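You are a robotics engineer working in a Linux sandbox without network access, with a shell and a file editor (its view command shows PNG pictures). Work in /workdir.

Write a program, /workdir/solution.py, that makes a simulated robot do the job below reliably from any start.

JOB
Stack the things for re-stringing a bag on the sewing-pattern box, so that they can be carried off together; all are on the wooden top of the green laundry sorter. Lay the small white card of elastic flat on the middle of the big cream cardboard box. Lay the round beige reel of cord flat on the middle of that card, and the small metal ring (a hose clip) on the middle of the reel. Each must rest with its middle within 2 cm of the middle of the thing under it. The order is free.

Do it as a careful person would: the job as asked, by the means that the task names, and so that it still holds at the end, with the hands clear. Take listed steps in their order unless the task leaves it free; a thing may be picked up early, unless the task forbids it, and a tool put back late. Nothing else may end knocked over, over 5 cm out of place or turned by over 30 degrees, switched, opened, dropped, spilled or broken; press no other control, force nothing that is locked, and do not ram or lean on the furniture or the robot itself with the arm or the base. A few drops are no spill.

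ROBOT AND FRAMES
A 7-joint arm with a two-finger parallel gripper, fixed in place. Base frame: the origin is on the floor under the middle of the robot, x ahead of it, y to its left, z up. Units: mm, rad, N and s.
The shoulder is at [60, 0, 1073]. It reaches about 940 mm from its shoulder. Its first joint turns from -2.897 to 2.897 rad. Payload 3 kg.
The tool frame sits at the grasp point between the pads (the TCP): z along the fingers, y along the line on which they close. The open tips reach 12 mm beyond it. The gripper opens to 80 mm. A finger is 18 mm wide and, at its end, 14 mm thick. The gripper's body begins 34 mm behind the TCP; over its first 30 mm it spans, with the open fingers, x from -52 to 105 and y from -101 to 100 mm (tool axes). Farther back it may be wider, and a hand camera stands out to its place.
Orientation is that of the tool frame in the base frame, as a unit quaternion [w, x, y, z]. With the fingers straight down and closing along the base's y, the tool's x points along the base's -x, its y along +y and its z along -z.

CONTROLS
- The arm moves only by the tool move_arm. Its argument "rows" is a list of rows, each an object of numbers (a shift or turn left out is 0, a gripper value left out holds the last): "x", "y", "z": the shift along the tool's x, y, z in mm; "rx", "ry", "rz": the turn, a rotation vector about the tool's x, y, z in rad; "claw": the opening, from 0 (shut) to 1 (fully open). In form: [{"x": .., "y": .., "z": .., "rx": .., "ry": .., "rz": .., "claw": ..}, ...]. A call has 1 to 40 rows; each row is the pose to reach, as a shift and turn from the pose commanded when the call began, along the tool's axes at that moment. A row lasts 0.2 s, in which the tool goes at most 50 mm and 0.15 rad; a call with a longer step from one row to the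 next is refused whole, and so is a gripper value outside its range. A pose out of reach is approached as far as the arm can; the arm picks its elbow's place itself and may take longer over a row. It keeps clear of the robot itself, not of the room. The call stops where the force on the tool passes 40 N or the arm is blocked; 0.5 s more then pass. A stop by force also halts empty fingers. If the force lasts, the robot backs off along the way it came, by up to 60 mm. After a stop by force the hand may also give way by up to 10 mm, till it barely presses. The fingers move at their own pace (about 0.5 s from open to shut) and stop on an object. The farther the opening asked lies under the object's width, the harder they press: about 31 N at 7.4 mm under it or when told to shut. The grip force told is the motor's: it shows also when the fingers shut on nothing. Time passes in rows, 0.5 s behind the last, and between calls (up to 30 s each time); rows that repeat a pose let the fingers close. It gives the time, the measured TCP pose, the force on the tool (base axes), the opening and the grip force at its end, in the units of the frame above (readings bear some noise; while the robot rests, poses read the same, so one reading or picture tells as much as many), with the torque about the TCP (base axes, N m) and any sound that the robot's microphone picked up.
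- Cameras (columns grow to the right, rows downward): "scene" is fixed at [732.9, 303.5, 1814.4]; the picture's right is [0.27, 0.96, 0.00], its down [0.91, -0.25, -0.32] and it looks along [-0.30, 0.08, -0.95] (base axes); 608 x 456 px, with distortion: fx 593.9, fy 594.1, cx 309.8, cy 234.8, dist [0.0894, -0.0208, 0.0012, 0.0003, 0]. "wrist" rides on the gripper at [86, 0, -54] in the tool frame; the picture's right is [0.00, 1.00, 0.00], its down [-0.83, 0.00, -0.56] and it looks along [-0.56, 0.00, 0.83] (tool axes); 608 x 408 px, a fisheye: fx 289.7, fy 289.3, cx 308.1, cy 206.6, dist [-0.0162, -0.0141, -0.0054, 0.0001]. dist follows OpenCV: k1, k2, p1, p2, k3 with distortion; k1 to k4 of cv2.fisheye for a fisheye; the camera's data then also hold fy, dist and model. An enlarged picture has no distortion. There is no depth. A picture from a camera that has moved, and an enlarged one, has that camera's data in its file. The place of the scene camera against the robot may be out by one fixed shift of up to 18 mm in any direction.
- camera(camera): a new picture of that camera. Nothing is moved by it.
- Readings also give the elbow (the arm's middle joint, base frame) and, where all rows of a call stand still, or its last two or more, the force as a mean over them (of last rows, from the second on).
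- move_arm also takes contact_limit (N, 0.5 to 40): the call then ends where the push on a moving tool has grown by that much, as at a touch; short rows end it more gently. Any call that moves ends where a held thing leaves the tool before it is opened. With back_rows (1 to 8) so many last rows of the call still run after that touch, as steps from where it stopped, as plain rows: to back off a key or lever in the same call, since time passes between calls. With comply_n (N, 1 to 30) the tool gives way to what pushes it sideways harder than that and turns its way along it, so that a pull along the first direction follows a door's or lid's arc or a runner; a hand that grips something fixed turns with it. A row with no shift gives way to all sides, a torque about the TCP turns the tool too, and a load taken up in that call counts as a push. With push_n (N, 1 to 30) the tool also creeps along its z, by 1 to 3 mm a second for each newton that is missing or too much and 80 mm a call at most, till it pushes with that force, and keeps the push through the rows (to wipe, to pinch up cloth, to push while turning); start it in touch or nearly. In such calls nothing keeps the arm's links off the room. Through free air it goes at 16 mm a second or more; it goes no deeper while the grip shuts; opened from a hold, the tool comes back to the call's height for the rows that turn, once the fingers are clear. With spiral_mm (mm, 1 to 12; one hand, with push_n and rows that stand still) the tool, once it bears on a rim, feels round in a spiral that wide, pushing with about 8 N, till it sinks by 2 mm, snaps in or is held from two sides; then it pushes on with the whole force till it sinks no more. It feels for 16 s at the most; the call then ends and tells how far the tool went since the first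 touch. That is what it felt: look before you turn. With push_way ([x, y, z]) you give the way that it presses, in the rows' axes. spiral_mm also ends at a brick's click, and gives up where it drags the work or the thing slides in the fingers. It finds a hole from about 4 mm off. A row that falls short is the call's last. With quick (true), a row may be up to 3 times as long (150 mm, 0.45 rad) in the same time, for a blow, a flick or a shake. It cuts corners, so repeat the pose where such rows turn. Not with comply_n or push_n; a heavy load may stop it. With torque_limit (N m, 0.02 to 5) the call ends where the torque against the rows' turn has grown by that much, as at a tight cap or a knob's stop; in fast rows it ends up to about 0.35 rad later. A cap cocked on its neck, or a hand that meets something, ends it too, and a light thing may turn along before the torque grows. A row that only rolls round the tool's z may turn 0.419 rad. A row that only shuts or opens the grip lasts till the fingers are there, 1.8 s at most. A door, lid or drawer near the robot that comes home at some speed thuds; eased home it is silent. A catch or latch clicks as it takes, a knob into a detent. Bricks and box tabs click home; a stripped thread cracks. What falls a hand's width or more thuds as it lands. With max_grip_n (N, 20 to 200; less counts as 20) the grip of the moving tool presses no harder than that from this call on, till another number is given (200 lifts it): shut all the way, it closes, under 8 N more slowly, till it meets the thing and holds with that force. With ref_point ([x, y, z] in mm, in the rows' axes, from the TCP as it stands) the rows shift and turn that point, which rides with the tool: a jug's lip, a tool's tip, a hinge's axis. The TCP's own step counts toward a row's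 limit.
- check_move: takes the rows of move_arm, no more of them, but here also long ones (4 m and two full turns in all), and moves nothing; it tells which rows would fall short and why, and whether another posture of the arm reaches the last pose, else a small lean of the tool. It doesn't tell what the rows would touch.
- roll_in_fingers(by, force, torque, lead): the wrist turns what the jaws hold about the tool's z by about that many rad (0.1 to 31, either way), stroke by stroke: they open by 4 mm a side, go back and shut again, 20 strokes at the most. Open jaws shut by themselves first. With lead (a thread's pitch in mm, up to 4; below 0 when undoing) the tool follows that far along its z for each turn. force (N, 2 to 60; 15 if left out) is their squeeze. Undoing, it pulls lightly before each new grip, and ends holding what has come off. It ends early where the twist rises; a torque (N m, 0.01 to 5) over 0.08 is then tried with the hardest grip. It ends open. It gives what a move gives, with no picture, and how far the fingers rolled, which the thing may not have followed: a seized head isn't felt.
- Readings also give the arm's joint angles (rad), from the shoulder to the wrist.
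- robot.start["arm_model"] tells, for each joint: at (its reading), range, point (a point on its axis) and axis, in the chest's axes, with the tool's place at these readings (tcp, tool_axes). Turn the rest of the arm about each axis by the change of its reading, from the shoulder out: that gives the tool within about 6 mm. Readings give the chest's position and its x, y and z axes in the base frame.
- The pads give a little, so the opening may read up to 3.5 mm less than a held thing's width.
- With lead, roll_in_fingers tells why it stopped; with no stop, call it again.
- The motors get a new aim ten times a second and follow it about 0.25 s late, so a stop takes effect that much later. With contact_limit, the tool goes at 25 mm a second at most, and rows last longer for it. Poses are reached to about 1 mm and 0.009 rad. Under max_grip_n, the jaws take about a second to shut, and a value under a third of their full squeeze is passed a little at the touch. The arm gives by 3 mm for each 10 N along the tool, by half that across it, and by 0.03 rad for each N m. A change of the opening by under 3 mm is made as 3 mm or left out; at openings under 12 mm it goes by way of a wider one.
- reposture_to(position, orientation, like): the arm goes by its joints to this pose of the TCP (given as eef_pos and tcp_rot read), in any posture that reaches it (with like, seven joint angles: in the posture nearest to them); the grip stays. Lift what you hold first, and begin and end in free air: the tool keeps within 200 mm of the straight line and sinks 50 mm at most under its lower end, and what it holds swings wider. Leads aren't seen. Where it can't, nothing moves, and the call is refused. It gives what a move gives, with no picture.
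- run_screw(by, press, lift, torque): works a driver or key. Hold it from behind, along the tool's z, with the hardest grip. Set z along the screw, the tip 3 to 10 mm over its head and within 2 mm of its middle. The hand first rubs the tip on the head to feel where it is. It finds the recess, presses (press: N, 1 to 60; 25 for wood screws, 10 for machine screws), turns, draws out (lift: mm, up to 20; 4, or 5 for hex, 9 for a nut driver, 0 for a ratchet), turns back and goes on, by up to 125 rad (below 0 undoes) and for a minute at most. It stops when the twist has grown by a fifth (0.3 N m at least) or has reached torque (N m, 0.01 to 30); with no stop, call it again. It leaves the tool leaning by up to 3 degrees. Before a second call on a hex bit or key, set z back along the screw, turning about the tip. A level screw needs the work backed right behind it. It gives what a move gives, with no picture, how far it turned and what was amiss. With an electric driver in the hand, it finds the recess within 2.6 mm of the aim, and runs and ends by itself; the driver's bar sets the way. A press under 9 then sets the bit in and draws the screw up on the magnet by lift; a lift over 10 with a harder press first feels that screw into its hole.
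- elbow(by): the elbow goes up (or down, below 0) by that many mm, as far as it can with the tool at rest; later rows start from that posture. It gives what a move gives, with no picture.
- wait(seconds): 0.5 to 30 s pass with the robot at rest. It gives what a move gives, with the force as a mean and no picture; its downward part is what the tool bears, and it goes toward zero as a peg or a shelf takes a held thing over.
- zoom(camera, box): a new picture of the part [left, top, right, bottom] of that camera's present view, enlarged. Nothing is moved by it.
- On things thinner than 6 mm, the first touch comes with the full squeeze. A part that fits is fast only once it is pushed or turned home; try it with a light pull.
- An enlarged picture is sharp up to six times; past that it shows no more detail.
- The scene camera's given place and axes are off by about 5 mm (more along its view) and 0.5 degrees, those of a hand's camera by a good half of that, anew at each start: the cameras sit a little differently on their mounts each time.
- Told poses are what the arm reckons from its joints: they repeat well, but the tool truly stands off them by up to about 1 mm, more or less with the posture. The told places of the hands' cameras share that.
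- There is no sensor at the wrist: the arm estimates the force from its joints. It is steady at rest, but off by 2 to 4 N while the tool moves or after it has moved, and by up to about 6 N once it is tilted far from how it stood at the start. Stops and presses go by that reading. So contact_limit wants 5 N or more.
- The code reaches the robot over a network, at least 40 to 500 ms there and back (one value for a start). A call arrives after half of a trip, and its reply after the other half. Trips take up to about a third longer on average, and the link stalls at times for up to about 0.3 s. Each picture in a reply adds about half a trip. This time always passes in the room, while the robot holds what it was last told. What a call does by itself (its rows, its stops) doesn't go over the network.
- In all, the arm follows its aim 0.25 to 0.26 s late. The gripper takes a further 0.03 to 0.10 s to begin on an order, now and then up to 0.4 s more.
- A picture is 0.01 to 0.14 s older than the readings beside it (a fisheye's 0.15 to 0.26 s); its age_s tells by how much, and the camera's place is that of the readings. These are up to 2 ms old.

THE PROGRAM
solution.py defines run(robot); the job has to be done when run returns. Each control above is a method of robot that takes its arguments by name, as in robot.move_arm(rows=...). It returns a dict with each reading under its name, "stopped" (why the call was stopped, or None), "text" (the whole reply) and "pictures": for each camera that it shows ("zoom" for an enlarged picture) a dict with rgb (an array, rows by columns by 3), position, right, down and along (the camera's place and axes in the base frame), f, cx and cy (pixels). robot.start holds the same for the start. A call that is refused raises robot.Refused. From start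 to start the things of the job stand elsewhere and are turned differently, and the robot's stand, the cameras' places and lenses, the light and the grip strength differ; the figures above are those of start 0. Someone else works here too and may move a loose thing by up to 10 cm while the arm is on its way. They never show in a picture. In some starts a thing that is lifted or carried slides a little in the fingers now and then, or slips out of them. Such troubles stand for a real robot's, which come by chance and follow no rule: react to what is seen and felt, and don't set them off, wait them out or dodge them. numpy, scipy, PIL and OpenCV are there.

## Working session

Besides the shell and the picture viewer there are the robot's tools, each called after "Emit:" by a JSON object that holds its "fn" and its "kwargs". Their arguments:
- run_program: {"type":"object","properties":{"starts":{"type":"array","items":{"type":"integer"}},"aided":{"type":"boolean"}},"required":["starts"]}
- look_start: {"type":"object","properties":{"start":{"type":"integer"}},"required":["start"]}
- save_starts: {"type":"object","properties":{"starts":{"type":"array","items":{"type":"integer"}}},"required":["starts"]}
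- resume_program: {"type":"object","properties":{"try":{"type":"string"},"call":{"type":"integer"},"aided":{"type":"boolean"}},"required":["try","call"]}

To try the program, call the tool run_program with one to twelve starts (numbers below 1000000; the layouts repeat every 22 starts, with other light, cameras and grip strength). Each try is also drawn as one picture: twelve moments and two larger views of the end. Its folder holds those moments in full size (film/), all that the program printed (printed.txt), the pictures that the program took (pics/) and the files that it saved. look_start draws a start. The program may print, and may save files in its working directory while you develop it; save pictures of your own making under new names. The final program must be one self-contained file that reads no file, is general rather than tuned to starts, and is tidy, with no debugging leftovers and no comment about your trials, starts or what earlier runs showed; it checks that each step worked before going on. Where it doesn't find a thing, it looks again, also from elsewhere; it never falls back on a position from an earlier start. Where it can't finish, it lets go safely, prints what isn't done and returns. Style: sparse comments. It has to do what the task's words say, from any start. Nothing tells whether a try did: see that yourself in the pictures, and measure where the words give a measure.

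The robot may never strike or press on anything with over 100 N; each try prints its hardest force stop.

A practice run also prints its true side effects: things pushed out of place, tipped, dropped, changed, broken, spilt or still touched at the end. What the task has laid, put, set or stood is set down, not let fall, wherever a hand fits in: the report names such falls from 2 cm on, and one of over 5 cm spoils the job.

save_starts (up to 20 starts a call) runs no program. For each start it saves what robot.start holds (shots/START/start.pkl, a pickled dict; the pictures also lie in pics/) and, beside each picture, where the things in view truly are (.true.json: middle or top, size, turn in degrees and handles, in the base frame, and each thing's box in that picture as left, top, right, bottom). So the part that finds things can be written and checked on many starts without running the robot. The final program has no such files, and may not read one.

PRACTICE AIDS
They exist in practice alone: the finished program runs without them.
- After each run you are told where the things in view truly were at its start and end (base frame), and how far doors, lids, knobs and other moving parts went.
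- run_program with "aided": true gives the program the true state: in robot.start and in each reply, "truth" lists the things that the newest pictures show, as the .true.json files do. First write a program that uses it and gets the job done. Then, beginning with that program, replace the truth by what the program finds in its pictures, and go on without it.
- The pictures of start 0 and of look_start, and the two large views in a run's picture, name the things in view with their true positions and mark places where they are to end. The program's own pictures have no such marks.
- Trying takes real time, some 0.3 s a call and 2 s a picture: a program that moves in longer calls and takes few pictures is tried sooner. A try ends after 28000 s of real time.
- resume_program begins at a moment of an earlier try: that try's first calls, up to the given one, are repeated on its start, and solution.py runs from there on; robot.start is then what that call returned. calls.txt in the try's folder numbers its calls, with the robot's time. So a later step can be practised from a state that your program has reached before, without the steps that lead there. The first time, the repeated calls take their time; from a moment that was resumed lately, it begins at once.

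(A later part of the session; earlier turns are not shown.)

```bash
cd /workdir && cat src/b_arm.py src/c_plan.py
```

```text
# ---------------------------------------------------------------- the arm

FULL_OPENING = 80.0
UPPER_ARM, FOREARM, FOREARM_BEND = 326.6, 392.8, 0.212
WRIST_BACK, WRIST_SIDE = 207.0, 88.0
EASY_STRETCH, MOST_STRETCH = 675.0, 712.0
ROLL_MARGIN = 0.3

# Boxes in the tool frame, as ranges of x, y and z.
HAND_BODY = [((-23, 23), (-103, 103), (-64, -33)), ((-31, 31), (-102, 104), (-126, -64))]
HAND_FITTINGS = [
    ((-53, -24), (-18, 18), (-82, -41)),
    ((24, 80), (-10, 10), (-98, -66)),
    ((-85, 0), (-90, 0), (-155, -108)),
    ((-45, 45), (-45, 45), (-290, -126)),
]
CAMERA_BODY = ((-12.5, 12.5), (-16, 16), (-24, 0))
CAMERA_PLACE, CAMERA_TILT = (86, 0, -54), Rotation.from_euler("y", -0.595)


def finger_boxes(opening):
    inner = opening / 2
    return [(x, sorted((side * (inner + near), side * (inner + far))), z) for side in (-1, 1)
            for x, near, far, z in (((-9, 9), 0, 15, (-5, 12)), ((-11, 11), 6, 27, (-34, -5)))]


def surface(boxes, spacing):
    points = []
    for box in boxes:
        lattice = combinations(*[np.linspace(a, b, int((b - a) / spacing) + 2) for a, b in box])
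        points.append(lattice[(lattice[..., None] == np.array(box)).any((1, 2))])
    return np.vstack(points)


HAND_POINTS = np.vstack([surface(HAND_BODY + HAND_FITTINGS, 12),
                         CAMERA_TILT.apply(surface([CAMERA_BODY], 12)) + CAMERA_PLACE])


def orientation(poses):
    poses = np.asarray(poses)
    return Rotation.from_euler("ZY", np.stack([poses[..., 3], np.pi - poses[..., 4]], -1))


def carried(poses, points):
    """Points of the tool frame in the base frame, for each pose."""
    return points @ orientation(poses).as_matrix().transpose(0, 2, 1) + poses[:, None, :3]


def raised(pose, by):
    return pose + np.array([0, 0, by, 0, 0])


def tip_depth(lean):
    return 12 * np.cos(lean) + 9 * np.abs(np.sin(lean))


def wrapped(angle, period=2 * np.pi):
    return (angle + period / 2) % period - period / 2


def between(start, end, step, turn):
    count = int(max(length((end - start)[:3]) / step, length((end - start)[3:]) / turn)) + 1
    return np.linspace(start, end, count + 1)[1:]


class Arm:
    """The robot's controls in terms of hand poses, and a model of its reach."""

    def __init__(self, robot):
        self.robot = robot
        self.reading = robot.start
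        model = robot.start["arm_model"]
        self.shoulder = np.add(robot.start["chest position"], model["point"][0])
        self.roll_range = np.add(model["range"][-1], (ROLL_MARGIN, -ROLL_MARGIN))

    @property
    def position(self):
        return np.array(self.reading["eef_pos"], float)

    @property
    def rotation(self):
        return Rotation.from_quat(np.roll(self.reading["tcp_rot"], -1))

    @property
    def opening(self):
        return self.reading["opening"]

    @property
    def pose(self):
        _, y, z = self.rotation.as_matrix().T
        rough = self.bearing(self.position) - self.reading["joint angles"][-1]
        heading = rough + wrapped(np.arctan2(-y[0], y[1]) - rough)
        return np.array([*self.position, heading, np.arctan2(z[:2] @ unit(heading), -z[2])])

    def is_at(self, pose, within, angle):
        miss = np.abs(pose - self.pose)
        return length(miss[:3]) < within and miss[3:].max() < angle

    def grips(self, width):
        return abs(self.opening - width) < 9 and self.reading["gripper_force"] > 3

    def bearing(self, points):
        return np.arctan2(points[..., 1] - self.shoulder[1], points[..., 0] - self.shoulder[0])

    def unwound(self, xy, headings):
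        """The same headings, by whole turns nearest to the middle of the last joint's range."""
        middle = self.bearing(xy) - self.roll_range.mean()
        return middle + wrapped(headings - middle)

    def posture(self, poses):
        """The wrist's and the elbow's places and the last joint's angle, with the elbow up."""
        x, y, z = orientation(poses).as_matrix().transpose(2, 0, 1)
        forward = at_height(unit(self.bearing(poses)), 0.0)
        for _ in range(5):
            side = forward - z * (forward * z).sum(1, keepdims=True)
            side /= length(side)[:, None]
            wrist = poses[:, :3] - WRIST_BACK * z - WRIST_SIDE * side
            span, outward = length(wrist - self.shoulder), unit(self.bearing(wrist))
            fold = np.arccos(np.clip((span ** 2 + FOREARM ** 2 - UPPER_ARM ** 2) / (2 * span * FOREARM), -1, 1))
            pitch = np.arcsin((wrist[:, 2] - self.shoulder[2]) / span) - fold
            forward = at_height(outward * np.cos(pitch - FOREARM_BEND)[:, None], np.sin(pitch - FOREARM_BEND))
        elbow = wrist - FOREARM * at_height(outward * np.cos(pitch)[:, None], np.sin(pitch))
        rough = self.bearing(poses) - poses[:, 3]
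        return wrist, elbow, rough + wrapped(np.arctan2((side * y).sum(1), -(side * x).sum(1)) - rough)

    def stretch(self, poses):
        """From shoulder to wrist; endless where the last joint cannot turn so far."""
        wrist, _, roll = self.posture(poses)
        turnable = (roll > self.roll_range[0]) & (roll < self.roll_range[1])
        return np.where(turnable, length(wrist - self.shoulder), np.inf)

    def rows(self, poses):
        back = self.rotation.inv()
        steps = np.hstack([back.apply(poses[:, :3] - self.position), (back * orientation(poses)).as_rotvec()])
        return [dict(zip(("x", "y", "z", "rx", "ry", "rz"), step.tolist())) for step in steps]

    def follow(self, poses, **limits):
        """Returns why the arm stopped early, or None."""
        for part in np.array_split(poses, len(poses) // 25 + 1):
            self.reading = self.robot.move_arm(rows=self.rows(np.vstack([part, part[-1]])), **limits)
            if self.reading["stopped"]:
                break
        return self.reading["stopped"]

    def move(self, goal, step=40.0, turn=0.12, **limits):
        return self.follow(between(self.pose, goal, step, turn), **limits)

    def set_opening(self, opening, **limits):
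        rows = [{"claw": float(np.clip(opening / FULL_OPENING, 0, 1))}] * 3
        self.reading = self.robot.move_arm(rows=rows, **limits)


# ---------------------------------------------------------------- what is known of the room

class World:
    """The latest known places of the things, kept up to date from pictures."""

    def __init__(self):
        self.things = {}
        self.worktop = None
        self.cartons = []
        self.printed = None
        self.fallen = set()  # these may lie tilted or upside down

    def riders(self, name):
        """The things that rest on this one, directly or not."""
        base = self.things.get(name)
        return [t for t in self.things.values()
                if base and t.foot >= base.top - 1 and base.block.beside(t.xy) < 5]

    def is_covered(self, name):
        base = self.things[name]
        return any(t.top > base.top and base.block.beside(t.xy) < t.shape.half[0] for t in self.things.values())

    def resting_height(self, name, xy):
        height = np.where(self.worktop.holds(xy, -15), SORTER_HEIGHT, 0.0)
        above = [name, DISH] + [rider.name for rider in self.riders(name)]
        for other in self.things.values():
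            if name in STACK[1:] and other.name not in above:
                height = np.maximum(height, other.top * (other.block.beside(xy) < 0))
        return height

    def search(self, view, name, centre, radius, shape=None, tilted=False):
        """Matches on the worktop and on whatever the thing could lie on, the likeliest first."""
        view = view.without_purple()
        clutter = [t.block for t in self.things.values() if t.name == DISH != name] + self.cartons
        slack = 5 * unit(np.arange(4) * np.pi / 2)

        def allowed(foot):
            return lambda xy: np.all([np.any([self.resting_height(name, xy + d) == foot for d in slack], 0)]
                                     + [block.beside(xy) > 0 for block in clutter], 0)

        found = []
        for foot in np.unique(self.resting_height(name, square_grid(centre, radius, 8.0))):
            on_lid = name == CARD and foot == self.things[BOX].top
            if not 0 < foot < view.position[2] - (60 if on_lid else 30):
                continue
            if name in self.fallen or not on_lid:
                found += matches(view, name, foot, centre, radius, allowed(foot), shape, tilted)
            if on_lid and self.printed is not None and not tilted:
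                found += card_on_lid(view, self.things[BOX], self.printed)
        return sorted(found, key=lambda thing: -thing.score)

    def refind(self, view, name, radius, centre=None):
        """Look for a thing, by default round its last place; note and return it if it shows."""
        old, riders = self.things.get(name), self.riders(name)
        view = view.without([rider.hull(2) for rider in riders])
        guises = [(False, None)]
        if name in self.fallen:
            guises = itertools.product((False, True), (None, REEL_UNDERSIDE) if name == REEL else (None,))
        found = []
        for tilted, shape in guises:
            if not any(thing.score > 0.12 for thing in found):
                found += self.search(view, name, old.xy if centre is None else centre, radius, shape, tilted)
        new = max(found, key=lambda thing: thing.score, default=None)
        if new is None or new.score < 0:
            return None
        self.things[name] = new
        if name == CLIP:
            new.yaw = housing_yaw(view, new)
        if name == BOX:
            for rider in riders:
                turn = new.yaw - old.yaw
                self.things[rider.name] = replace(rider, xy=new.xy + turned(rider.xy - old.xy, turn),
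                                                  yaw=rider.yaw + turn)
        return new

    def clip_spots(self, view, centre, radius):
        yield from self.search(view, CLIP, centre, radius, CLIP_SPOT)[:3]
        yield from self.search(view, CLIP, centre, min(radius, NEARBY))[:3]

    def on_edge(self, view, name, centre):
        known = [t.hull(3) for t in self.things.values() if t.name != name] + [c.hull(10) for c in self.cartons]
        return find_on_edge(view.without(known), name, self.worktop, centre)

    def obstacles(self, without):
        wall = Block(self.worktop.point(SORTER_DEPTH + WALL_GAP + 500, 0.0), self.worktop.heading, (500, 5000), 5000)
        return [wall] + self.cartons + [t.block for t in self.things.values() if t.name != without]

    def can_slide(self, thing, shift):
        """Whether the thing stays on the worktop and meets nothing along this shift."""
        swept = thing.hull()[:, :2] + np.linspace(0, shift, 20)[:, None]
        gaps = [block.beside(swept).min(1) for block in self.obstacles(thing.name)]
        return self.is_inland(thing.xy + shift) and all(gap.min() > min(gap[0] - 1, 6) for gap in gaps)

    def is_inland(self, xy):
        """Well away from the worktop's edges; its ends are known only by what stands on it."""
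        top = self.worktop
        spans = [top.along(block.hull()[:, :2] - self.things[BOX].xy) for block in self.obstacles(None)[1:]]
        near_sides = [np.clip(0, span.min(), span.max()) for span in spans]
        along = top.along(xy - self.things[BOX].xy)
        return top.holds(xy, 45) & (along > min(near_sides) - 70) & (along < max(near_sides) + 70)

    def free_spots(self, thing):
        """Places to put a thing down, the roomy and near ones first."""
        depth, along = combinations(np.arange(70, 260, 30), np.arange(-360, 361, 30)).T
        spots = self.worktop.point(depth, along + self.worktop.along(self.things[BOX].xy))
        room = np.min([block.beside(spots) - (125 if block.top > SORTER_HEIGHT + 35 else 80)
                       for block in self.obstacles(thing.name)], 0)
        merit = 10 * np.minimum(room, 0) - length(spots - thing.xy) + 1e4 * self.is_inland(spots)
        return spots[np.argsort(-merit)[:20]]


# ---------------------------------------------------------------- planning

TIP_GAP = 1.5
PALM_ROOM = 26.0
HOVER = 75.0
SET_DOWN_HOVER = 35.0
TIGHT_CLEARANCE, USUAL_CLEARANCE, AMPLE_CLEARANCE = 1.0, 6.0, 26.0
MOST_COST = 24.0
LEANS = np.radians(np.arange(-45, 31, 5))
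TOPPLING_LEAN = 0.5
FINGERTIP_ASIDE = FULL_OPENING / 2 + 7
SAFE_HEIGHT = SORTER_HEIGHT + CARTON_HEIGHT + 45


def approach_opening(thing):
    return min(FULL_OPENING, 2 * thing.shape.half[0] + 22 + 6 * thing.on_edge)


def pinches_elastic(thing, headings):
    """Whether the fingers would stand on the card's ends and close lengthwise, on the elastic alone."""
    return (thing.name == CARD) & (np.abs(wrapped(headings - thing.yaw, np.pi)) < np.pi / 4)


@dataclass
class Hold:
    """A thing as it lay, and the pose in which the hand took it."""
    thing: Thing
    grasp: np.ndarray

    @property
    def ahead(self):
        """From the TCP to the thing's middle; sideways the fingers centre it."""
        return (self.thing.xy - self.grasp[:2]) @ unit(self.grasp[3])

    def at(self, pose):
        return replace(self.thing, xy=pose[:2] + self.ahead * unit(pose[3]),
                       foot=self.thing.foot + pose[2] - self.grasp[2], yaw=self.thing.yaw + pose[3] - self.grasp[3])

    def poses_to_set(self, xy, foot, headings):
        tcp = at_height(xy - self.ahead * unit(headings), foot + self.grasp[2] - self.thing.foot)
        lean = self.grasp[4] - self.thing.on_edge * np.copysign(TOPPLING_LEAN, self.grasp[4])
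        return np.column_stack([tcp, headings, np.full(len(headings), lean)])

    def points(self, margin=0.0):
        return orientation(self.grasp).inv().apply(self.at(self.grasp).hull(margin) - self.grasp[:3])


class Planner:
    """Chooses poses and paths that are in reach and clear of the room."""

    def __init__(self, arm, world):
        self.arm, self.world = arm, world
        self.least_clearance = USUAL_CLEARANCE
        self.failed = []  # poses that have been tried in vain

    def clearance(self, poses, opening, without=None, level=0.0, load=None):
        """Least distance to anything; the fingers may come near what is no higher than the level."""
        wrist, elbow, _ = self.arm.posture(poses)
        forearm = np.linspace(wrist, elbow, 6, axis=1)
        hand = carried(poses, HAND_POINTS)
        tips = surface(finger_boxes(opening), 9)
        tips = carried(poses, tips if load is None else np.vstack([tips, load]))
        gaps = [2 * (hand[..., 2].min(1) - SORTER_HEIGHT) - USUAL_CLEARANCE]
        for block in self.world.obstacles(without):
            gaps.append(block.distance(forearm).min(1) - 70)
            if block.beside(poses[:, :2]).min() < 300:
                gaps.append(block.distance(hand).min(1))
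                if block.top > level + 1:
                    gaps.append(block.distance(tips).min(1) + 3)
        return np.min(gaps, 0)

    def room(self, poses, hold):
        return self.clearance(np.atleast_2d(poses), self.arm.opening, load=hold.points() if hold else None).min()

    def cost(self, poses, hover, opening, name, level):
        """How awkward it is to come down to each pose; endless where it cannot be done."""
        stretch = np.maximum(self.arm.stretch(poses), self.arm.stretch(raised(poses, hover)))
        cost = np.full(len(poses), np.inf)
        in_reach = np.flatnonzero(stretch < MOST_STRETCH)
        for start in range(0, len(in_reach), 200):
            part = in_reach[start:start + 200]
            clearance = self.clearance(poses[part], opening, name, level)
            cost[part] = (np.where(clearance < self.least_clearance, np.inf, 0)
                          + (np.maximum(AMPLE_CLEARANCE - clearance, 0) / 8) ** 2
                          + (np.maximum(stretch[part] - EASY_STRETCH, 0) / 20) ** 2)
        return cost + 4 * np.minimum(self.failures(poses), 2)

    def failures(self, poses):
        return sum((np.abs(poses - pose) < (20, 20, 10, 0.3, 0.3)).all(-1) for pose in self.failed)

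    def headings(self, xy):
        return self.arm.unwound(xy, self.world.worktop.heading + np.radians(np.arange(0, 360, 10)))

    def set_down(self, hold, xy, foot, heading):
        """The best pose to set the held thing down there, and its cost."""
        poses = hold.poses_to_set(xy, foot, np.r_[heading, self.headings(xy)])
        cost = self.cost(poses, SET_DOWN_HOVER, approach_opening(hold.thing), hold.thing.name, foot)
        cost += 0.3 * np.abs(poses[:, 3] - heading)
        return poses[cost.argmin()], cost.min()

    def grasps(self, thing):
        """Poses in which the fingers would close on the thing, and how little each is liked."""
        headings, ahead, aside = self.headings(thing.xy), [0], [0]
        if not thing.shape.round:
            headings = self.arm.unwound(thing.xy, thing.yaw + np.arange(1, 5, 1 + thing.on_edge) * np.pi / 2)
        if thing.shape is SHAPES[CARD]:
            ahead, aside = [0, -12, 12], [0, -6, 6]
        heading, lean, ahead, aside = combinations(headings, LEANS, ahead, aside).T
        pinch = pinches_elastic(thing, heading)
        xy = thing.xy + turned(np.column_stack([ahead, aside]), heading)
        z = np.maximum(thing.foot + np.where(pinch, CARD_PLATE, TIP_GAP) + tip_depth(lean), thing.top - PALM_ROOM)
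        dislike = (lean / 0.35) ** 2 + (ahead / 12) ** 2 + (aside / 6) ** 2 + pinch * (3 + (lean / 0.2) ** 2)
        if thing.shape is SHAPES[CLIP]:  # the pads should miss the screw housing, or else meet it squarely
            dislike += np.interp(np.degrees(np.abs(wrapped(heading - thing.yaw, np.pi))),
                                 (25, 36, 45, 70, 80, 90), (0, 0.5, 8, 8, 4, 3))
        return np.column_stack([xy, z, heading, lean]), dislike

    def grasp(self, thing, xy, foot):
        """The best pose, or None, to take the thing in so that it can be set down there, and its cost."""
        poses, cost = self.grasps(thing)
        cost += self.cost(poses, HOVER, approach_opening(thing), thing.name, thing.foot)
        cost += 0.3 * np.abs(poses[:, 3] - self.arm.pose[3])
        if length(self.arm.position - at_height(thing.xy, thing.top + HOVER)) < 40:  # hovering: keep this way
            cost += 1.5 * (np.abs(poses[:, 3:] - self.arm.pose[3:]) > (0.09, 0.04)).any(1)
        best, least = None, MOST_COST
        for lean in sorted(LEANS, key=abs):
            i = np.where(poses[:, 4] == lean, cost, np.inf).argmin()
            if poses[i, 4] == lean and cost[i] < least:
                total = cost[i] + self.set_down(Hold(thing, poses[i]), xy, foot, poses[i, 3])[1]
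                if total < least:
                    best, least = poses[i], total
        return best, least

    def presses(self, thing):
        """The best poses, of various headings and leans, with one tip of the open hand on top of the thing."""
        spokes = [(0, 0)] if thing.name == CLIP else [(0, 0), *(18 * unit(thing.yaw + np.arange(6) * np.pi / 3))]
        heading, lean, side, spoke = combinations(self.headings(thing.xy), LEANS, (-1, 1), range(len(spokes))).T
        xy = thing.xy + np.array(spokes)[spoke.astype(int)] + FINGERTIP_ASIDE * unit(heading + side * np.pi / 2)
        poses = np.column_stack([xy, thing.top + tip_depth(lean), heading, lean])
        cost = self.cost(poses, HOVER, FULL_OPENING, thing.name, thing.foot) + (lean / 0.5) ** 2 + 0.5 * (spoke > 0)
        best = cost.reshape(-1, len(spokes)).argmin(1) + np.arange(0, len(cost), len(spokes))
        best = best[np.argsort(cost[best])[:40]]
        return poses[best], cost[best]

    def slide(self, thing, xy, foot):
        """Two poses between which a fingertip draws the thing to where the hand can take it, or None."""
        presses, press_cost = self.presses(thing)
        options = []
        for distance, way in combinations((30, 60, 100, 150, 210), np.arange(12) * np.pi / 6):
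            shift = distance * unit(self.world.worktop.heading + way)
            if len(options) == 6 or not self.world.can_slide(thing, shift):
                continue
            path = [presses + np.r_[part * shift, 0, 0, 0] for part in np.linspace(0, 1, int(distance / 25) + 2)[1:]]
            cost = press_cost + np.max([self.cost(p, HOVER, FULL_OPENING, thing.name, thing.foot) for p in path], 0)
            if np.isfinite(cost.min()):
                grasp, grasp_cost = self.grasp(replace(thing, xy=thing.xy + shift), xy, foot)
                if grasp is not None:
                    options.append((cost.min() / 2 + grasp_cost + distance / 40,
                                    presses[cost.argmin()], path[-1][cost.argmin()]))
        return min(options, key=lambda option: option[0])[1:] if options else None

    def overlook(self, xy, turn=0.0):
        """A pose above everything from which the wrist camera sees this place well."""
        bearing, worktop = self.arm.bearing(xy), self.world.worktop
        back, aside = combinations(np.arange(0, 400, 20), np.arange(0, 160, 20)).T
        places = xy - back[:, None] * unit(bearing) - aside[:, None] * unit(worktop.heading)
        poses = np.array([(*place, SAFE_HEIGHT, bearing + turn, 0.0) for place in places])
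        fine = (self.arm.stretch(poses) < EASY_STRETCH + 20) & (worktop.depth(places) < SORTER_DEPTH - 145)
        return poses[np.where(fine, length(places - xy), 1e4 - back - aside).argmin()]

    def routes(self, start, goal):
        yield [goal]
        worktop, lowest = self.world.worktop, max(start[2], goal[2])
        for z in np.arange(lowest, max(SAFE_HEIGHT + 25, lowest + 1), 25):
            for pull in (0, 50, 100, 160):
                corners = []
                for pose in (start, goal):
                    back = np.clip(worktop.depth(pose[:2]) - 110, 0, pull)
                    corners.append(np.array([*(pose[:2] - back * unit(worktop.heading)), z, *pose[3:]]))
                first, last = corners
                yield [first, last, goal]
                yield [first, np.r_[first[:3], last[3:]], last, goal]
                yield [raised(start, z - start[2]), np.r_[last[:3], first[3:]], last, goal]

    def route(self, goal, hold):
        """Corners of the lowest way to the goal that keeps clear of everything."""
        start = self.arm.pose
        ends = np.array([start, goal])
        wanted = min(self.room(ends, hold) - 2, 20)
        reach = max(self.arm.stretch(ends).max() + 1, MOST_STRETCH)
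        best, widest = None, min(wanted, 3)
        for corners in self.routes(start, goal):
            poses = np.vstack([between(a, b, 15, 0.12) for a, b in zip([start] + corners, corners)])
            if self.arm.stretch(poses).max() > reach:
                continue
            room = self.room(poses, hold)
            if room >= wanted:
                return corners
            if room > widest:
                best, widest = corners, room
        if best is None:
            raise Trouble("there is no clear way for the hand")
        return best
```

```bash
cd /workdir && cat src/d_job.py
```

```text
# ---------------------------------------------------------------- the job

NEARBY = 130.0  # how far round its last place a thing is first looked for
WELL_CENTRED, CENTRED = 11.0, 16.0
GRIP_FORCE = {CARD: 20.0, REEL: 30.0, CLIP: 25.0}
TOUCH_FORCE, BUMP_FORCE, JAM_FORCE = 6.0, 10.0, 15.0
MOST_STEPS = 20


class Job:
    def __init__(self, robot):
        self.robot = robot
        self.arm = Arm(robot)
        self.world = World()
        self.planner = Planner(self.arm, self.world)
        self.things = self.world.things
        self.mount = np.zeros((2, 3))
        self.overviews = []
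        self.doubted = []
        self.hold = None
        self.slipped = None
        self.laid = 0  # how many things lie in the stack on the box

    # Looking

    def picture(self, camera):
        return self.robot.camera(camera=camera)["pictures"][camera]

    def enlarged(self, camera, view, thing, radius):
        middle = at_height(thing.xy, thing.top)
        size = np.array(view.open.shape[::-1])
        half = np.clip(radius / view.pixel_size(middle), size[0] / 12, size[1] / 3)
        centre = np.clip(view.pixels(middle), half, size - half)
        box = [int(v) for v in (*(centre - half), *(centre + half))]
        return self.robot.zoom(camera=camera, box=box)["pictures"]["zoom"]

    def wrist_view(self, picture=None):
        tool = self.arm.rotation
        parts = [surface([[(a - 3, b + 3) for a, b in box]], 20) for box in finger_boxes(self.arm.opening) + HAND_BODY]
        if self.hold:
            parts.append(self.hold.points(4))
        view = View(picture or self.picture("wrist")).remounted(*tool.apply(self.mount))
        return view.without([tool.apply(part) + self.arm.position for part in parts])

    def look_for(self, name, view, centre=None, radius=NEARBY):
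        """Find a thing in a wrist picture; the small clip is confirmed in enlargements."""
        if name != CLIP:
            return self.world.refind(view, name, radius, centre)
        known = [self.things[CLIP]] if centre is None else []
        centre = known[0].xy if known else centre
        for spot in itertools.chain(known, self.world.clip_spots(view, centre, radius)):
            if self.world.refind(self.wrist_view(self.enlarged("wrist", view, spot, 55)), CLIP, 35, spot.xy):
                return self.things[CLIP]
        return None

    def look_in_scene(self, name, view):
        """Find a thing roughly, anywhere in a scene picture."""
        centre = self.things[BOX].xy
        if name != CLIP:
            return self.world.refind(view, name, 700, centre)
        for spot in self.world.search(view, CLIP, centre, 700, CLIP_SPOT)[:8]:
            if self.world.refind(View(self.enlarged("scene", view, spot, 50)), CLIP, 20, spot.xy):
                return self.things[CLIP]
        return None

    def stand_back(self, bearing):
        """A pose that leaves the scene camera a free view."""
        return np.array([*(self.arm.shoulder[:2] + 340 * unit(bearing)), SAFE_HEIGHT + 30, bearing, 0.0])

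    def look_over(self, xy, turn=0.0):
        """Take a picture from above this place, and bring its surroundings up to date."""
        self.travel(self.planner.overlook(xy, turn))
        view = self.wrist_view()
        self.refresh(view, [BOX, DISH] + STACK[self.laid + 1:-1], 300)
        self.note_room(view)
        if DISH not in self.things:
            self.look_for(DISH, self.overviews[-1], xy, 200)
        return view

    def refresh(self, view, names, within):
        for name in names:
            if name in self.things and length(self.things[name].xy - self.arm.position[:2]) < within:
                self.look_for(name, view)

    def note_room(self, view):
        self.overviews.append(view.without([thing.hull(5) for thing in self.things.values()]))
        worktop = self.world.worktop
        centre = worktop.point(SORTER_DEPTH / 2, worktop.along(self.arm.position[:2]))
        self.world.worktop = find_worktop(self.overviews[:12], centre,
                                          worktop.heading + np.radians(np.arange(-1.2, 1.3, 0.2)),
                                          np.arange(-30, 30) - SORTER_DEPTH / 2) or worktop
        self.world.cartons = find_cartons(self.overviews[-6:], self.world.worktop, centre)

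    def survey(self):
        """Rough places of everything from the scene camera."""
        if self.arm.position[2] < SAFE_HEIGHT:
            self.rise(SAFE_HEIGHT - self.arm.position[2])
        view = View(self.robot.start["pictures"]["scene"])
        aim = view.position + view.axes[2] * (SORTER_HEIGHT - view.position[2]) / view.axes[2, 2]
        for side in (0, -1, 1):
            if side:
                self.arm.move(self.stand_back(self.arm.bearing(aim) + 0.8 * side))
                view = View(self.picture("scene"))
            found = matches(view, BOX, SORTER_HEIGHT, aim[:2], 650)
            if found and found[0].score > 0:
                break
        else:
            raise Lost(f"the {BOX} is nowhere to be seen")
        box = self.things[BOX] = found[0]
        headings = self.arm.bearing(box.xy) + np.radians(np.arange(-80, 80, 0.5))
        self.world.worktop = find_worktop([view], box.xy, headings, np.arange(-SORTER_DEPTH, 0))
        if self.world.worktop is None:
            raise Lost("the edges of the sorter's top do not show")
        self.world.cartons = find_cartons([view], self.world.worktop, box.xy)
        for name in (DISH, CARD, REEL, CLIP):
            self.look_in_scene(name, view.without([thing.hull() for thing in self.things.values()]))

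    def calibrate(self):
        """Above the bare lid: find how the wrist camera sits, and note the lid's print."""
        for turn in (0.0, 0.5, -0.5, 1.0, -1.0):
            self.travel(self.planner.overlook(self.things[BOX].xy, turn))
            view = self.wrist_view()
            found = matches(view, BOX, SORTER_HEIGHT, self.things[BOX].xy, NEARBY)
            if not found:
                continue
            mount = mounting_error(view, self.arm.position, self.arm.rotation, self.arm.opening, found[0])
            if mount is None:
                continue
            view = view.remounted(*self.arm.rotation.apply(mount))
            box = self.look_for(BOX, view)
            if box and self.arm.is_at(self.planner.overlook(box.xy, turn), 60, np.pi):
                self.mount, self.world.printed = mount, lid_print(view, box)
                self.overviews.append(view.without([box.hull(5)]))
                self.look_over(self.world.worktop.point(30.0, self.world.worktop.along(box.xy)))
                return
        raise Lost(f"the wrist camera does not show the {BOX}")

    def inspect(self, name, xy, turn=0.0, radius=NEARBY):
        """Look for a thing from above this place."""
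        view = self.look_over(xy, turn)
        expected = name in self.things and length(self.things[name].xy - xy) < 30
        if self.look_for(name, view, None if expected else xy, radius):
            return True
        lump = name in self.world.fallen and self.world.on_edge(view, name, xy)
        if not lump:
            return False
        bearing = self.arm.bearing(lump.xy)
        turn = np.copysign(1.7, bearing - self.world.worktop.heading)
        view = self.look_over(lump.xy + CAMERA_PLACE[0] * unit(bearing + turn), turn)
        thing = self.look_for(name, view, lump.xy, 40) or self.world.on_edge(view, name, lump.xy)
        if thing:
            self.things[name] = thing
        return bool(thing)

    def locate(self, name):
        """Get a near sight of a thing: where it was, where the scene camera shows it, or anywhere."""
        for turn in (0.0, 1.2, -1.2):
            if name in self.things and self.inspect(name, self.things[name].xy, turn):
                return
        worktop = self.world.worktop
        for side in (-1, 1):
            self.travel(self.stand_back(worktop.heading + 0.6 * side))
            if self.look_in_scene(name, View(self.picture("scene"))) and self.inspect(name, self.things[name].xy):
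                return
        if name != BOX:
            self.world.fallen.add(name)
        for along, depth in combinations((0, 180, 360, -180, -360, -500, 500), (100, 280)):
            if self.inspect(name, worktop.point(depth, along + worktop.along(self.arm.shoulder[:2])), radius=170):
                return
        raise Lost(f"the {name} is nowhere to be seen")

    # Moving

    def travel(self, goal):
        for corner in self.planner.route(goal, self.hold):
            if self.arm.is_at(corner, 2.5, 0.02):
                continue
            step = np.clip(self.planner.room(corner, self.hold), 10, 20 if self.hold else 40)
            stopped = self.arm.move(corner, step)
            self.check_hold()
            if stopped or not self.arm.is_at(corner, 15, 0.1):
                raise Trouble(f"the arm did not get where it was sent ({stopped})")

    def lower_to(self, pose, step, force):
        """Go down to the pose; True if a touch, near it or felt twice at the same height, ended that."""
        for _ in range(6):
            before = self.arm.position[2]
            stopped = self.arm.move(pose, step, contact_limit=force)
            self.check_hold()
            if not stopped:
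                return False
            if before - self.arm.position[2] < 2 or self.arm.position[2] - pose[2] < 7:
                break
        return True

    def come_down(self, pose, step, force, goal, overshoot=0.0):
        """Lower the empty hand on its way to the goal, and remember the goal if something is in the way."""
        self.lower_to(raised(pose, -overshoot), step, force)
        if self.arm.position[2] > pose[2] + 3:
            self.planner.failed.append(goal)
            raise Trouble("the hand met something on its way down")

    def rise(self, by):
        self.arm.move(raised(self.arm.pose, by), 12)
        self.check_hold()

    def check_hold(self):
        if self.hold and not self.arm.grips(2 * self.hold.thing.shape.half[0]):
            lost, self.hold = self.hold.at(self.arm.pose), None
            foot = max(self.world.resting_height(lost.name, lost.xy), SORTER_HEIGHT)
            self.things[lost.name] = replace(lost, foot=foot, on_edge=False)
            self.world.fallen.add(lost.name)
            self.slipped = lost.name
            raise Trouble(f"the {lost.name} is not in the fingers")

    # Handling

    def hover(self, name, xy, foot):
        """Bring the hand over the pose in which to take a thing, choosing it anew from nearer; returns it."""
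        for looks in range(6):
            grasp = self.planner.grasp(self.things[name], xy, foot)[0]
            if grasp is None:
                raise Trouble(f"the hand does not fit round the {name}")
            settled = looks and self.arm.is_at(raised(grasp, HOVER), 15, 0.2)
            self.travel(raised(grasp, HOVER))
            if settled or self.things[name].on_edge:
                return grasp
            view = self.wrist_view()
            self.refresh(view, [BOX], 260)
            if not self.look_for(name, view):
                self.doubt(self.things[name])
        raise Trouble(f"the {name} does not keep still")

    def check_unmoved(self, thing):
        if not thing.on_edge:
            now = self.look_for(thing.name, self.wrist_view(), radius=20)
            if not now or length(now.xy - thing.xy) > 6:
                self.doubt(thing)

    def doubt(self, thing):
        """Break off to look again from above, unless that has already shown the thing in this place."""
        self.things[thing.name] = thing
        if not any(length(thing.xy - xy) < 6 for xy in self.doubted):
            self.doubted.append(thing.xy)
            raise Trouble(f"the {thing.name} does not show where it was")

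    def pick(self, name, xy, foot):
        """Take a thing in a way that lets the hand set it down at that place."""
        self.arm.set_opening(approach_opening(self.things[name]))
        grasp = self.hover(name, xy, foot)
        thing = self.things[name]
        self.come_down(raised(grasp, min(thing.shape.height, 38) + 6), 5, BUMP_FORCE, grasp)
        self.check_unmoved(thing)
        if pinches_elastic(thing, grasp[3]):
            self.come_down(grasp, 1.5, TOUCH_FORCE, grasp, overshoot=4)
        else:
            self.come_down(grasp, 3, TOUCH_FORCE, grasp)
        self.arm.set_opening(0, max_grip_n=GRIP_FORCE[name])
        self.hold = Hold(thing, self.arm.pose)
        del self.things[name]
        self.check_hold()
        self.rise(25)

    def slide_free(self, name, xy, foot):
        """Draw a thing out of a narrow place with one fingertip."""
        thing = self.things[name]
        plan = self.planner.slide(thing, xy, foot)
        if plan is None and self.planner.least_clearance == TIGHT_CLEARANCE:
            raise Lost(f"the hand cannot get at the {name}")
        if plan is None:
            self.planner.least_clearance = TIGHT_CLEARANCE
            raise Trouble(f"the {name} lies in a tight place")
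        start, end = plan
        self.arm.set_opening(FULL_OPENING)
        self.travel(raised(start, HOVER))
        self.come_down(raised(start, 12), 5, BUMP_FORCE, start)
        self.check_unmoved(thing)
        self.come_down(start, 1.5, TOUCH_FORCE, start, overshoot=5)
        start[2] = end[2] = self.arm.position[2] - 2
        self.arm.move(start)
        self.arm.move(end, 4, contact_limit=JAM_FORCE)
        self.things[name] = replace(thing, xy=thing.xy + self.arm.position[:2] - start[:2])
        self.rise(SET_DOWN_HOVER)

    def touch_down(self, pose):
        """Lower the held thing until it bears on something."""
        give = 15 if self.hold.thing.on_edge else 6
        self.travel(raised(pose, 16))
        if not self.lower_to(raised(pose, -give), 1.5, TOUCH_FORCE) and self.arm.position[2] < pose[2] - give + 1.5:
            raise Trouble(f"nothing bears the {self.hold.thing.name}")

    def release(self, foot):
        thing, self.hold = self.hold.at(self.arm.pose), None
        self.things[thing.name] = replace(thing, foot=foot, on_edge=False)
        self.arm.set_opening(self.arm.opening + 6)
        self.rise(3)  # so that the opening tips do not drag what lies under them
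        self.arm.set_opening(approach_opening(thing))
        self.rise(SET_DOWN_HOVER)

    def sees_base(self, name, view):
        """Whether the top of the stack shows in this picture, in its place on the box."""
        if not self.look_for(BOX, view):
            return False
        expected = self.things[name]
        if name == BOX or (self.look_for(name, view, radius=30) and length(self.things[name].xy - expected.xy) < 8):
            return True
        self.things[name] = expected
        return False

    def lay_on(self, under):
        name, looked_from_above = self.hold.thing.name, False
        for looks in range(8):
            target = self.things[under]
            pose, cost = self.planner.set_down(self.hold, target.xy, target.top, self.arm.pose[3])
            if not np.isfinite(cost):
                raise Trouble(f"the {name} cannot be brought to the {under} in this grip")
            if looks and self.arm.is_at(raised(pose, SET_DOWN_HOVER), 12, 0.2):
                self.touch_down(pose)
                if not self.look_for(BOX, self.wrist_view()) or length(self.things[under].xy - target.xy) < 8:
                    self.release(target.top)
                    self.laid += 1
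                    return
                self.rise(SET_DOWN_HOVER)
                continue
            self.travel(raised(pose, SET_DOWN_HOVER))
            if not self.sees_base(under, self.wrist_view()) and not looked_from_above:
                looked_from_above = True
                if not self.sees_base(under, self.look_over(self.things[BOX].xy)):
                    raise Trouble(f"the {under} is no longer where it was")
        raise Trouble(f"the {under} does not keep still")

    def put_aside(self, spots):
        for xy in spots:
            pose, cost = self.planner.set_down(self.hold, xy, SORTER_HEIGHT, self.arm.pose[3])
            if np.isfinite(cost):
                self.travel(raised(pose, SET_DOWN_HOVER))
                self.touch_down(pose)
                self.release(SORTER_HEIGHT)
                return
        raise Trouble(f"there is no room to put the {self.hold.thing.name} down")

    def move_aside(self, name):
        """Lay a thing flat on a free part of the worktop."""
        spots = self.world.free_spots(self.things[name])[:18:3]
        for xy in spots:
            if self.planner.grasp(self.things[name], xy, SORTER_HEIGHT)[0] is not None:
                self.pick(name, xy, SORTER_HEIGHT)
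                self.put_aside([xy])
                return
        self.slide_free(name, spots[0], SORTER_HEIGHT)

    def let_go(self):
        """Get the hand empty and clear without dropping anything."""
        try:
            if self.hold:
                self.rise(20)
                self.put_aside(self.world.free_spots(self.hold.thing))
        except Trouble as trouble:
            print(f"Could not put it aside: {trouble}.")
        if self.hold:
            pose = self.arm.pose
            self.arm.move(raised(pose, SORTER_HEIGHT - self.hold.at(pose).foot - 3), 3, contact_limit=BUMP_FORCE)
            self.release(self.hold.at(self.arm.pose).foot)
        self.rise(np.clip(SAFE_HEIGHT - self.arm.position[2], 0, 40))

    # Stacking

    def is_centred(self, name, within):
        thing, under = self.things[name], self.things[STACK[STACK.index(name) - 1]]
        return abs(thing.foot - under.top) < 2 and length(thing.xy - under.xy) < within

    def check_stack(self):
        """Look at the stack, and count as laid only what lies well in it."""
        unseen = [BOX] + [name for name in STACK[1:self.laid + 1] if not self.world.is_covered(name)]
        for turn in (0.0, 0.8, -0.8):
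            self.travel(self.planner.overlook(self.things[BOX].xy, turn))
            view = self.wrist_view()
            if self.look_for(BOX, view):
                if STACK[self.laid] == CLIP:
                    self.look_for(REEL, view, radius=30)
                unseen = [name for name in unseen if name != BOX and not self.look_for(name, view)]
            if not unseen:
                break
        self.note_room(view)
        if BOX in unseen:
            self.locate(BOX)
            raise Trouble(f"the {BOX} was not where it had been")
        for level, name in enumerate(STACK[1:self.laid + 1]):
            if name in unseen or not self.is_centred(name, CENTRED if level + 1 < self.laid else WELL_CENTRED):
                self.world.fallen.update(unseen)
                self.laid = level
                raise Trouble(f"the {name} does not lie well on the {STACK[level]}")

    def advance(self):
        """Lay the next thing on the stack, or first deal with what hinders that."""
        under, name, *later = STACK[self.laid:]
        in_the_way = [t for t in self.world.riders(name) + self.world.riders(BOX) if t.name in later]
        if in_the_way:
            name = max(in_the_way, key=lambda t: t.foot).name
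        self.locate(name)
        if any(carton.beside(self.things[name].xy) < 150 for carton in self.world.cartons):
            self.look_over(self.things[name].xy - 110 * unit(self.world.worktop.heading))
        thing, base = self.things[name], self.things[under]
        if in_the_way or thing.on_edge:
            self.move_aside(name)
        elif self.planner.grasp(thing, base.xy, base.top)[0] is None:
            self.slide_free(name, base.xy, base.top)
        else:
            self.pick(name, base.xy, base.top)
            self.lay_on(under)

    def stack(self):
        self.survey()
        self.calibrate()
        for _ in range(MOST_STEPS):
            try:
                if self.slipped:
                    self.locate(self.slipped)
                    self.slipped = None
                if self.laid:
                    self.check_stack()
                if self.laid == len(STACK) - 1:
                    return
                self.advance()
            except Lost:
                raise
            except (Trouble, self.robot.Refused) as trouble:
                print(f"Trying again: {trouble}.")
                self.let_go()
        raise Trouble("too many tries")


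def run(robot):
    job = Job(robot)
    try:
        job.stack()
        print("Done: the card, the reel and the hose clip are stacked on the box.")
    except (Trouble, robot.Refused) as trouble:
        job.let_go()
        pending = STACK[job.laid + 1:] or [CLIP]
        print(f"Not done: {trouble}. Not known to be stacked: {', '.join(pending)}.")
```

```bash
cd /workdir && cmp main.py solution.py && awk 'length>120' solution.py | wc -l; python3 - <<'E'
import ast,re
src=open('solution.py').read()
t=ast.parse(src)
names=set()
for n in ast.walk(t):
    if isinstance(n,(ast.FunctionDef,ast.ClassDef)): names.add(n.name)
for n in t.body:
    if isinstance(n,ast.Assign):
        for x in ast.walk(n):
            if isinstance(x,ast.Name) and isinstance(x.ctx,ast.Store): names.add(x.id)
print([n for n in names if len(re.findall(r'\b'+n+r'\b',src))<2])
E
grep -n "open(\|imwrite\|truth\|pickle" solution.py; cp solution.py final_candidate_1.py
```

```text
0
['run']
```

Emit:
{"fn": "run_program", "kwargs": {"starts": [12,13,14,15,16]}}

```text
start 12: the program ran to its end; ended at 211 s after 102 calls; force stops 0; side effects: none; picture: runs/025_start12/film.png
truly, at the start (base frame, mm): elastic card middle [465.0, 394.0, 873.0], turned 45.0 degrees; pattern box middle [581.0, 576.0, 903.0], turned 97.0 degrees; cord reel middle [141.0, 691.0, 878.0], turned -68.0 degrees; large hose clip middle [397.0, 484.0, 872.0], turned -110.0 degrees
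truly, at the end (base frame, mm): elastic card middle [581.0, 577.0, 943.0], turned 46.0 degrees; pattern box middle [581.0, 576.0, 903.0], turned 97.0 degrees; cord reel middle [580.0, 577.0, 958.0], turned -58.0 degrees; large hose clip middle [580.0, 577.0, 972.0], turned -105.0 degrees; colour catcher box middle [765.0, 327.0, 948.0], turned -45.0 degrees; colour catcher box middle [806.0, 366.0, 948.0], turned -43.0 degrees
truly, parts that move: sorter middle drawer slides from 0 (shut) to 257 (open) mm: 0 at the start, 0 to 0 on the way, 0 at the end; sorter left drawer slides from 0 (shut) to 257 (open) mm: 0 at the start, 0 to 0 on the way, 0 at the end; sorter right drawer slides from 0 (shut) to 257 (open) mm: 0 at the start, 0 to 0 on the way, 0 at the end
Trying again: the reel of cord does not show where it was.
Trying again: the reel of cord is not in the fingers.
Done: the card, the reel and the hose clip are stacked on the box.

start 13: the program ran to its end; ended at 132 s after 79 calls; force stops 0; side effects: none; picture: runs/025_start13/film.png
truly, at the start (base frame, mm): elastic card middle [729.0, 232.0, 873.0], turned 45.0 degrees; pattern box middle [535.0, 506.0, 903.0], turned 38.0 degrees; cord reel middle [361.0, 541.0, 878.0], turned -58.0 degrees; large hose clip middle [792.0, 263.0, 872.0], turned 25.0 degrees
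truly, at the end (base frame, mm): elastic card middle [535.0, 506.0, 943.0], turned 46.0 degrees; pattern box middle [535.0, 506.0, 903.0], turned 38.0 degrees; cord reel middle [535.0, 507.0, 958.0], turned -58.0 degrees; large hose clip middle [535.0, 506.0, 972.0], turned 24.0 degrees; coin middle [382.0, 723.0, 877.0], turned 155.0 degrees; door key middle [360.0, 729.0, 880.0], turned 105.0 degrees; coin middle [343.0, 713.0, 877.0], turned 75.0 degrees; trinket dish middle [360.0, 729.0, 880.0], turned 75.0 degrees; coin middle [349.0, 749.0, 879.0], turned 114.0 degrees; colour catcher box middle [836.0, 327.0, 948.0], turned -45.0 degrees; colour catcher box middle [877.0, 366.0, 948.0], turned -43.0 degrees
truly, parts that move: sorter middle drawer slides from 0 (shut) to 257 (open) mm: 0 at the start, 0 to 0 on the way, 0 at the end; sorter left drawer slides from 0 (shut) to 257 (open) mm: 0 at the start, 0 to 0 on the way, 0 at the end; sorter right drawer slides from 0 (shut) to 257 (open) mm: 0 at the start, 0 to 0 on the way, 0 at the end
Done: the card, the reel and the hose clip are stacked on the box.

start 14: the program ran to its end; ended at 219 s after 113 calls; force stops 0; side effects: none; picture: runs/025_start14/film.png
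truly, at the start (base frame, mm): elastic card middle [750.0, 330.0, 873.0], turned 45.0 degrees; pattern box middle [595.0, 517.0, 903.0], turned -44.0 degrees; cord reel middle [437.0, 445.0, 878.0], turned -12.0 degrees; large hose clip middle [671.0, 387.0, 872.0], turned 98.0 degrees; sorter middle drawer middle [548.0, 336.0, 751.0], slid to 0.0 (shut 0.0, open 257.0); colour catcher box middle [800.0, 221.0, 948.0], turned -45.0 degrees
truly, at the end (base frame, mm): elastic card middle [596.0, 518.0, 943.0], turned 108.0 degrees; pattern box middle [595.0, 517.0, 903.0], turned -43.0 degrees; cord reel middle [596.0, 517.0, 958.0], turned -11.0 degrees; large hose clip middle [598.0, 516.0, 972.0], turned -19.0 degrees; coin middle [365.0, 691.0, 877.0], turned 155.0 degrees; sorter middle drawer middle [548.0, 336.0, 751.0], slid to 0.0 (shut 0.0, open 257.0); door key middle [343.0, 697.0, 880.0], turned 105.0 degrees; trinket dish middle [343.0, 697.0, 880.0], turned 75.0 degrees; coin middle [326.0, 680.0, 877.0], turned 75.0 degrees; colour catcher box middle [800.0, 221.0, 948.0], turned -45.0 degrees; colour catcher box middle [842.0, 260.0, 948.0], turned -43.0 degrees; coin middle [331.0, 716.0, 879.0], turned 114.0 degrees; sorter left drawer middle [284.0, 600.0, 751.0], slid to 0.0 (shut 0.0, open 257.0)
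truly, parts that move: sorter middle drawer slides from 0 (shut) to 257 (open) mm: 0 at the start, 0 to 0 on the way, 0 at the end; sorter left drawer slides from 0 (shut) to 257 (open) mm: 0 at the start, 0 to 0 on the way, 0 at the end; sorter right drawer slides from 0 (shut) to 257 (open) mm: 0 at the start, 0 to 0 on the way, 0 at the end
Trying again: the hose clip does not show where it was.
Done: the card, the reel and the hose clip are stacked on the box.

start 15: the program ran to its end; ended at 129 s after 76 calls; force stops 0; side effects: none; picture: runs/025_start15/film.png
truly, at the start (base frame, mm): elastic card middle [495.0, 389.0, 873.0], turned 45.0 degrees; pattern box middle [562.0, 636.0, 903.0], turned -146.0 degrees; cord reel middle [439.0, 491.0, 878.0], turned 3.0 degrees; large hose clip middle [578.0, 409.0, 872.0], turned 143.0 degrees
truly, at the end (base frame, mm): elastic card middle [562.0, 637.0, 943.0], turned -25.0 degrees; pattern box middle [562.0, 636.0, 903.0], turned -146.0 degrees; cord reel middle [563.0, 636.0, 958.0], turned 3.0 degrees; large hose clip middle [563.0, 637.0, 972.0], turned -137.0 degrees; coin middle [348.0, 815.0, 877.0], turned 155.0 degrees; door key middle [326.0, 821.0, 880.0], turned 105.0 degrees; coin middle [309.0, 805.0, 877.0], turned 75.0 degrees; trinket dish middle [326.0, 821.0, 880.0], turned 75.0 degrees; coin middle [315.0, 841.0, 879.0], turned 114.0 degrees; colour catcher box middle [800.0, 363.0, 948.0], turned -45.0 degrees; colour catcher box middle [842.0, 401.0, 948.0], turned -43.0 degrees
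truly, parts that move: sorter middle drawer slides from 0 (shut) to 257 (open) mm: 0 at the start, 0 to 0 on the way, 0 at the end; sorter left drawer slides from 0 (shut) to 257 (open) mm: 0 at the start, 0 to 0 on the way, 0 at the end; sorter right drawer slides from 0 (shut) to 257 (open) mm: 0 at the start, 0 to 0 on the way, 0 at the end
Done: the card, the reel and the hose clip are stacked on the box.

start 16: the program ran to its end; ended at 145 s after 84 calls; force stops 0; side effects: none; picture: runs/025_start16/film.png
truly, at the start (base frame, mm): elastic card middle [625.0, 387.0, 873.0], turned 45.0 degrees; pattern box middle [459.0, 463.0, 903.0], turned 63.0 degrees; cord reel middle [431.0, 686.0, 878.0], turned 68.0 degrees; large hose clip middle [596.0, 260.0, 872.0], turned 54.0 degrees; colour catcher box middle [765.0, 327.0, 948.0], turned -45.0 degrees
truly, at the end (base frame, mm): elastic card middle [460.0, 463.0, 943.0], turned 46.0 degrees; pattern box middle [459.0, 463.0, 903.0], turned 63.0 degrees; cord reel middle [460.0, 463.0, 958.0], turned 52.0 degrees; large hose clip middle [459.0, 464.0, 972.0], turned 56.0 degrees; colour catcher box middle [765.0, 327.0, 948.0], turned -45.0 degrees; coin middle [307.0, 728.0, 877.0], turned 155.0 degrees; coin middle [268.0, 717.0, 877.0], turned 75.0 degrees; door key middle [285.0, 733.0, 880.0], turned 105.0 degrees; trinket dish middle [285.0, 733.0, 880.0], turned 75.0 degrees; colour catcher box middle [806.0, 366.0, 948.0], turned -43.0 degrees; coin middle [273.0, 753.0, 879.0], turned 114.0 degrees
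truly, parts that move: sorter middle drawer slides from 0 (shut) to 257 (open) mm: 0 at the start, 0 to 0 on the way, 0 at the end; sorter right drawer slides from 0 (shut) to 257 (open) mm: 0 at the start, 0 to 0 on the way, 0 at the end; sorter left drawer slides from 0 (shut) to 257 (open) mm: 0 at the start, 0 to 0 on the way, 0 at the end
Done: the card, the reel and the hose clip are stacked on the box.
```

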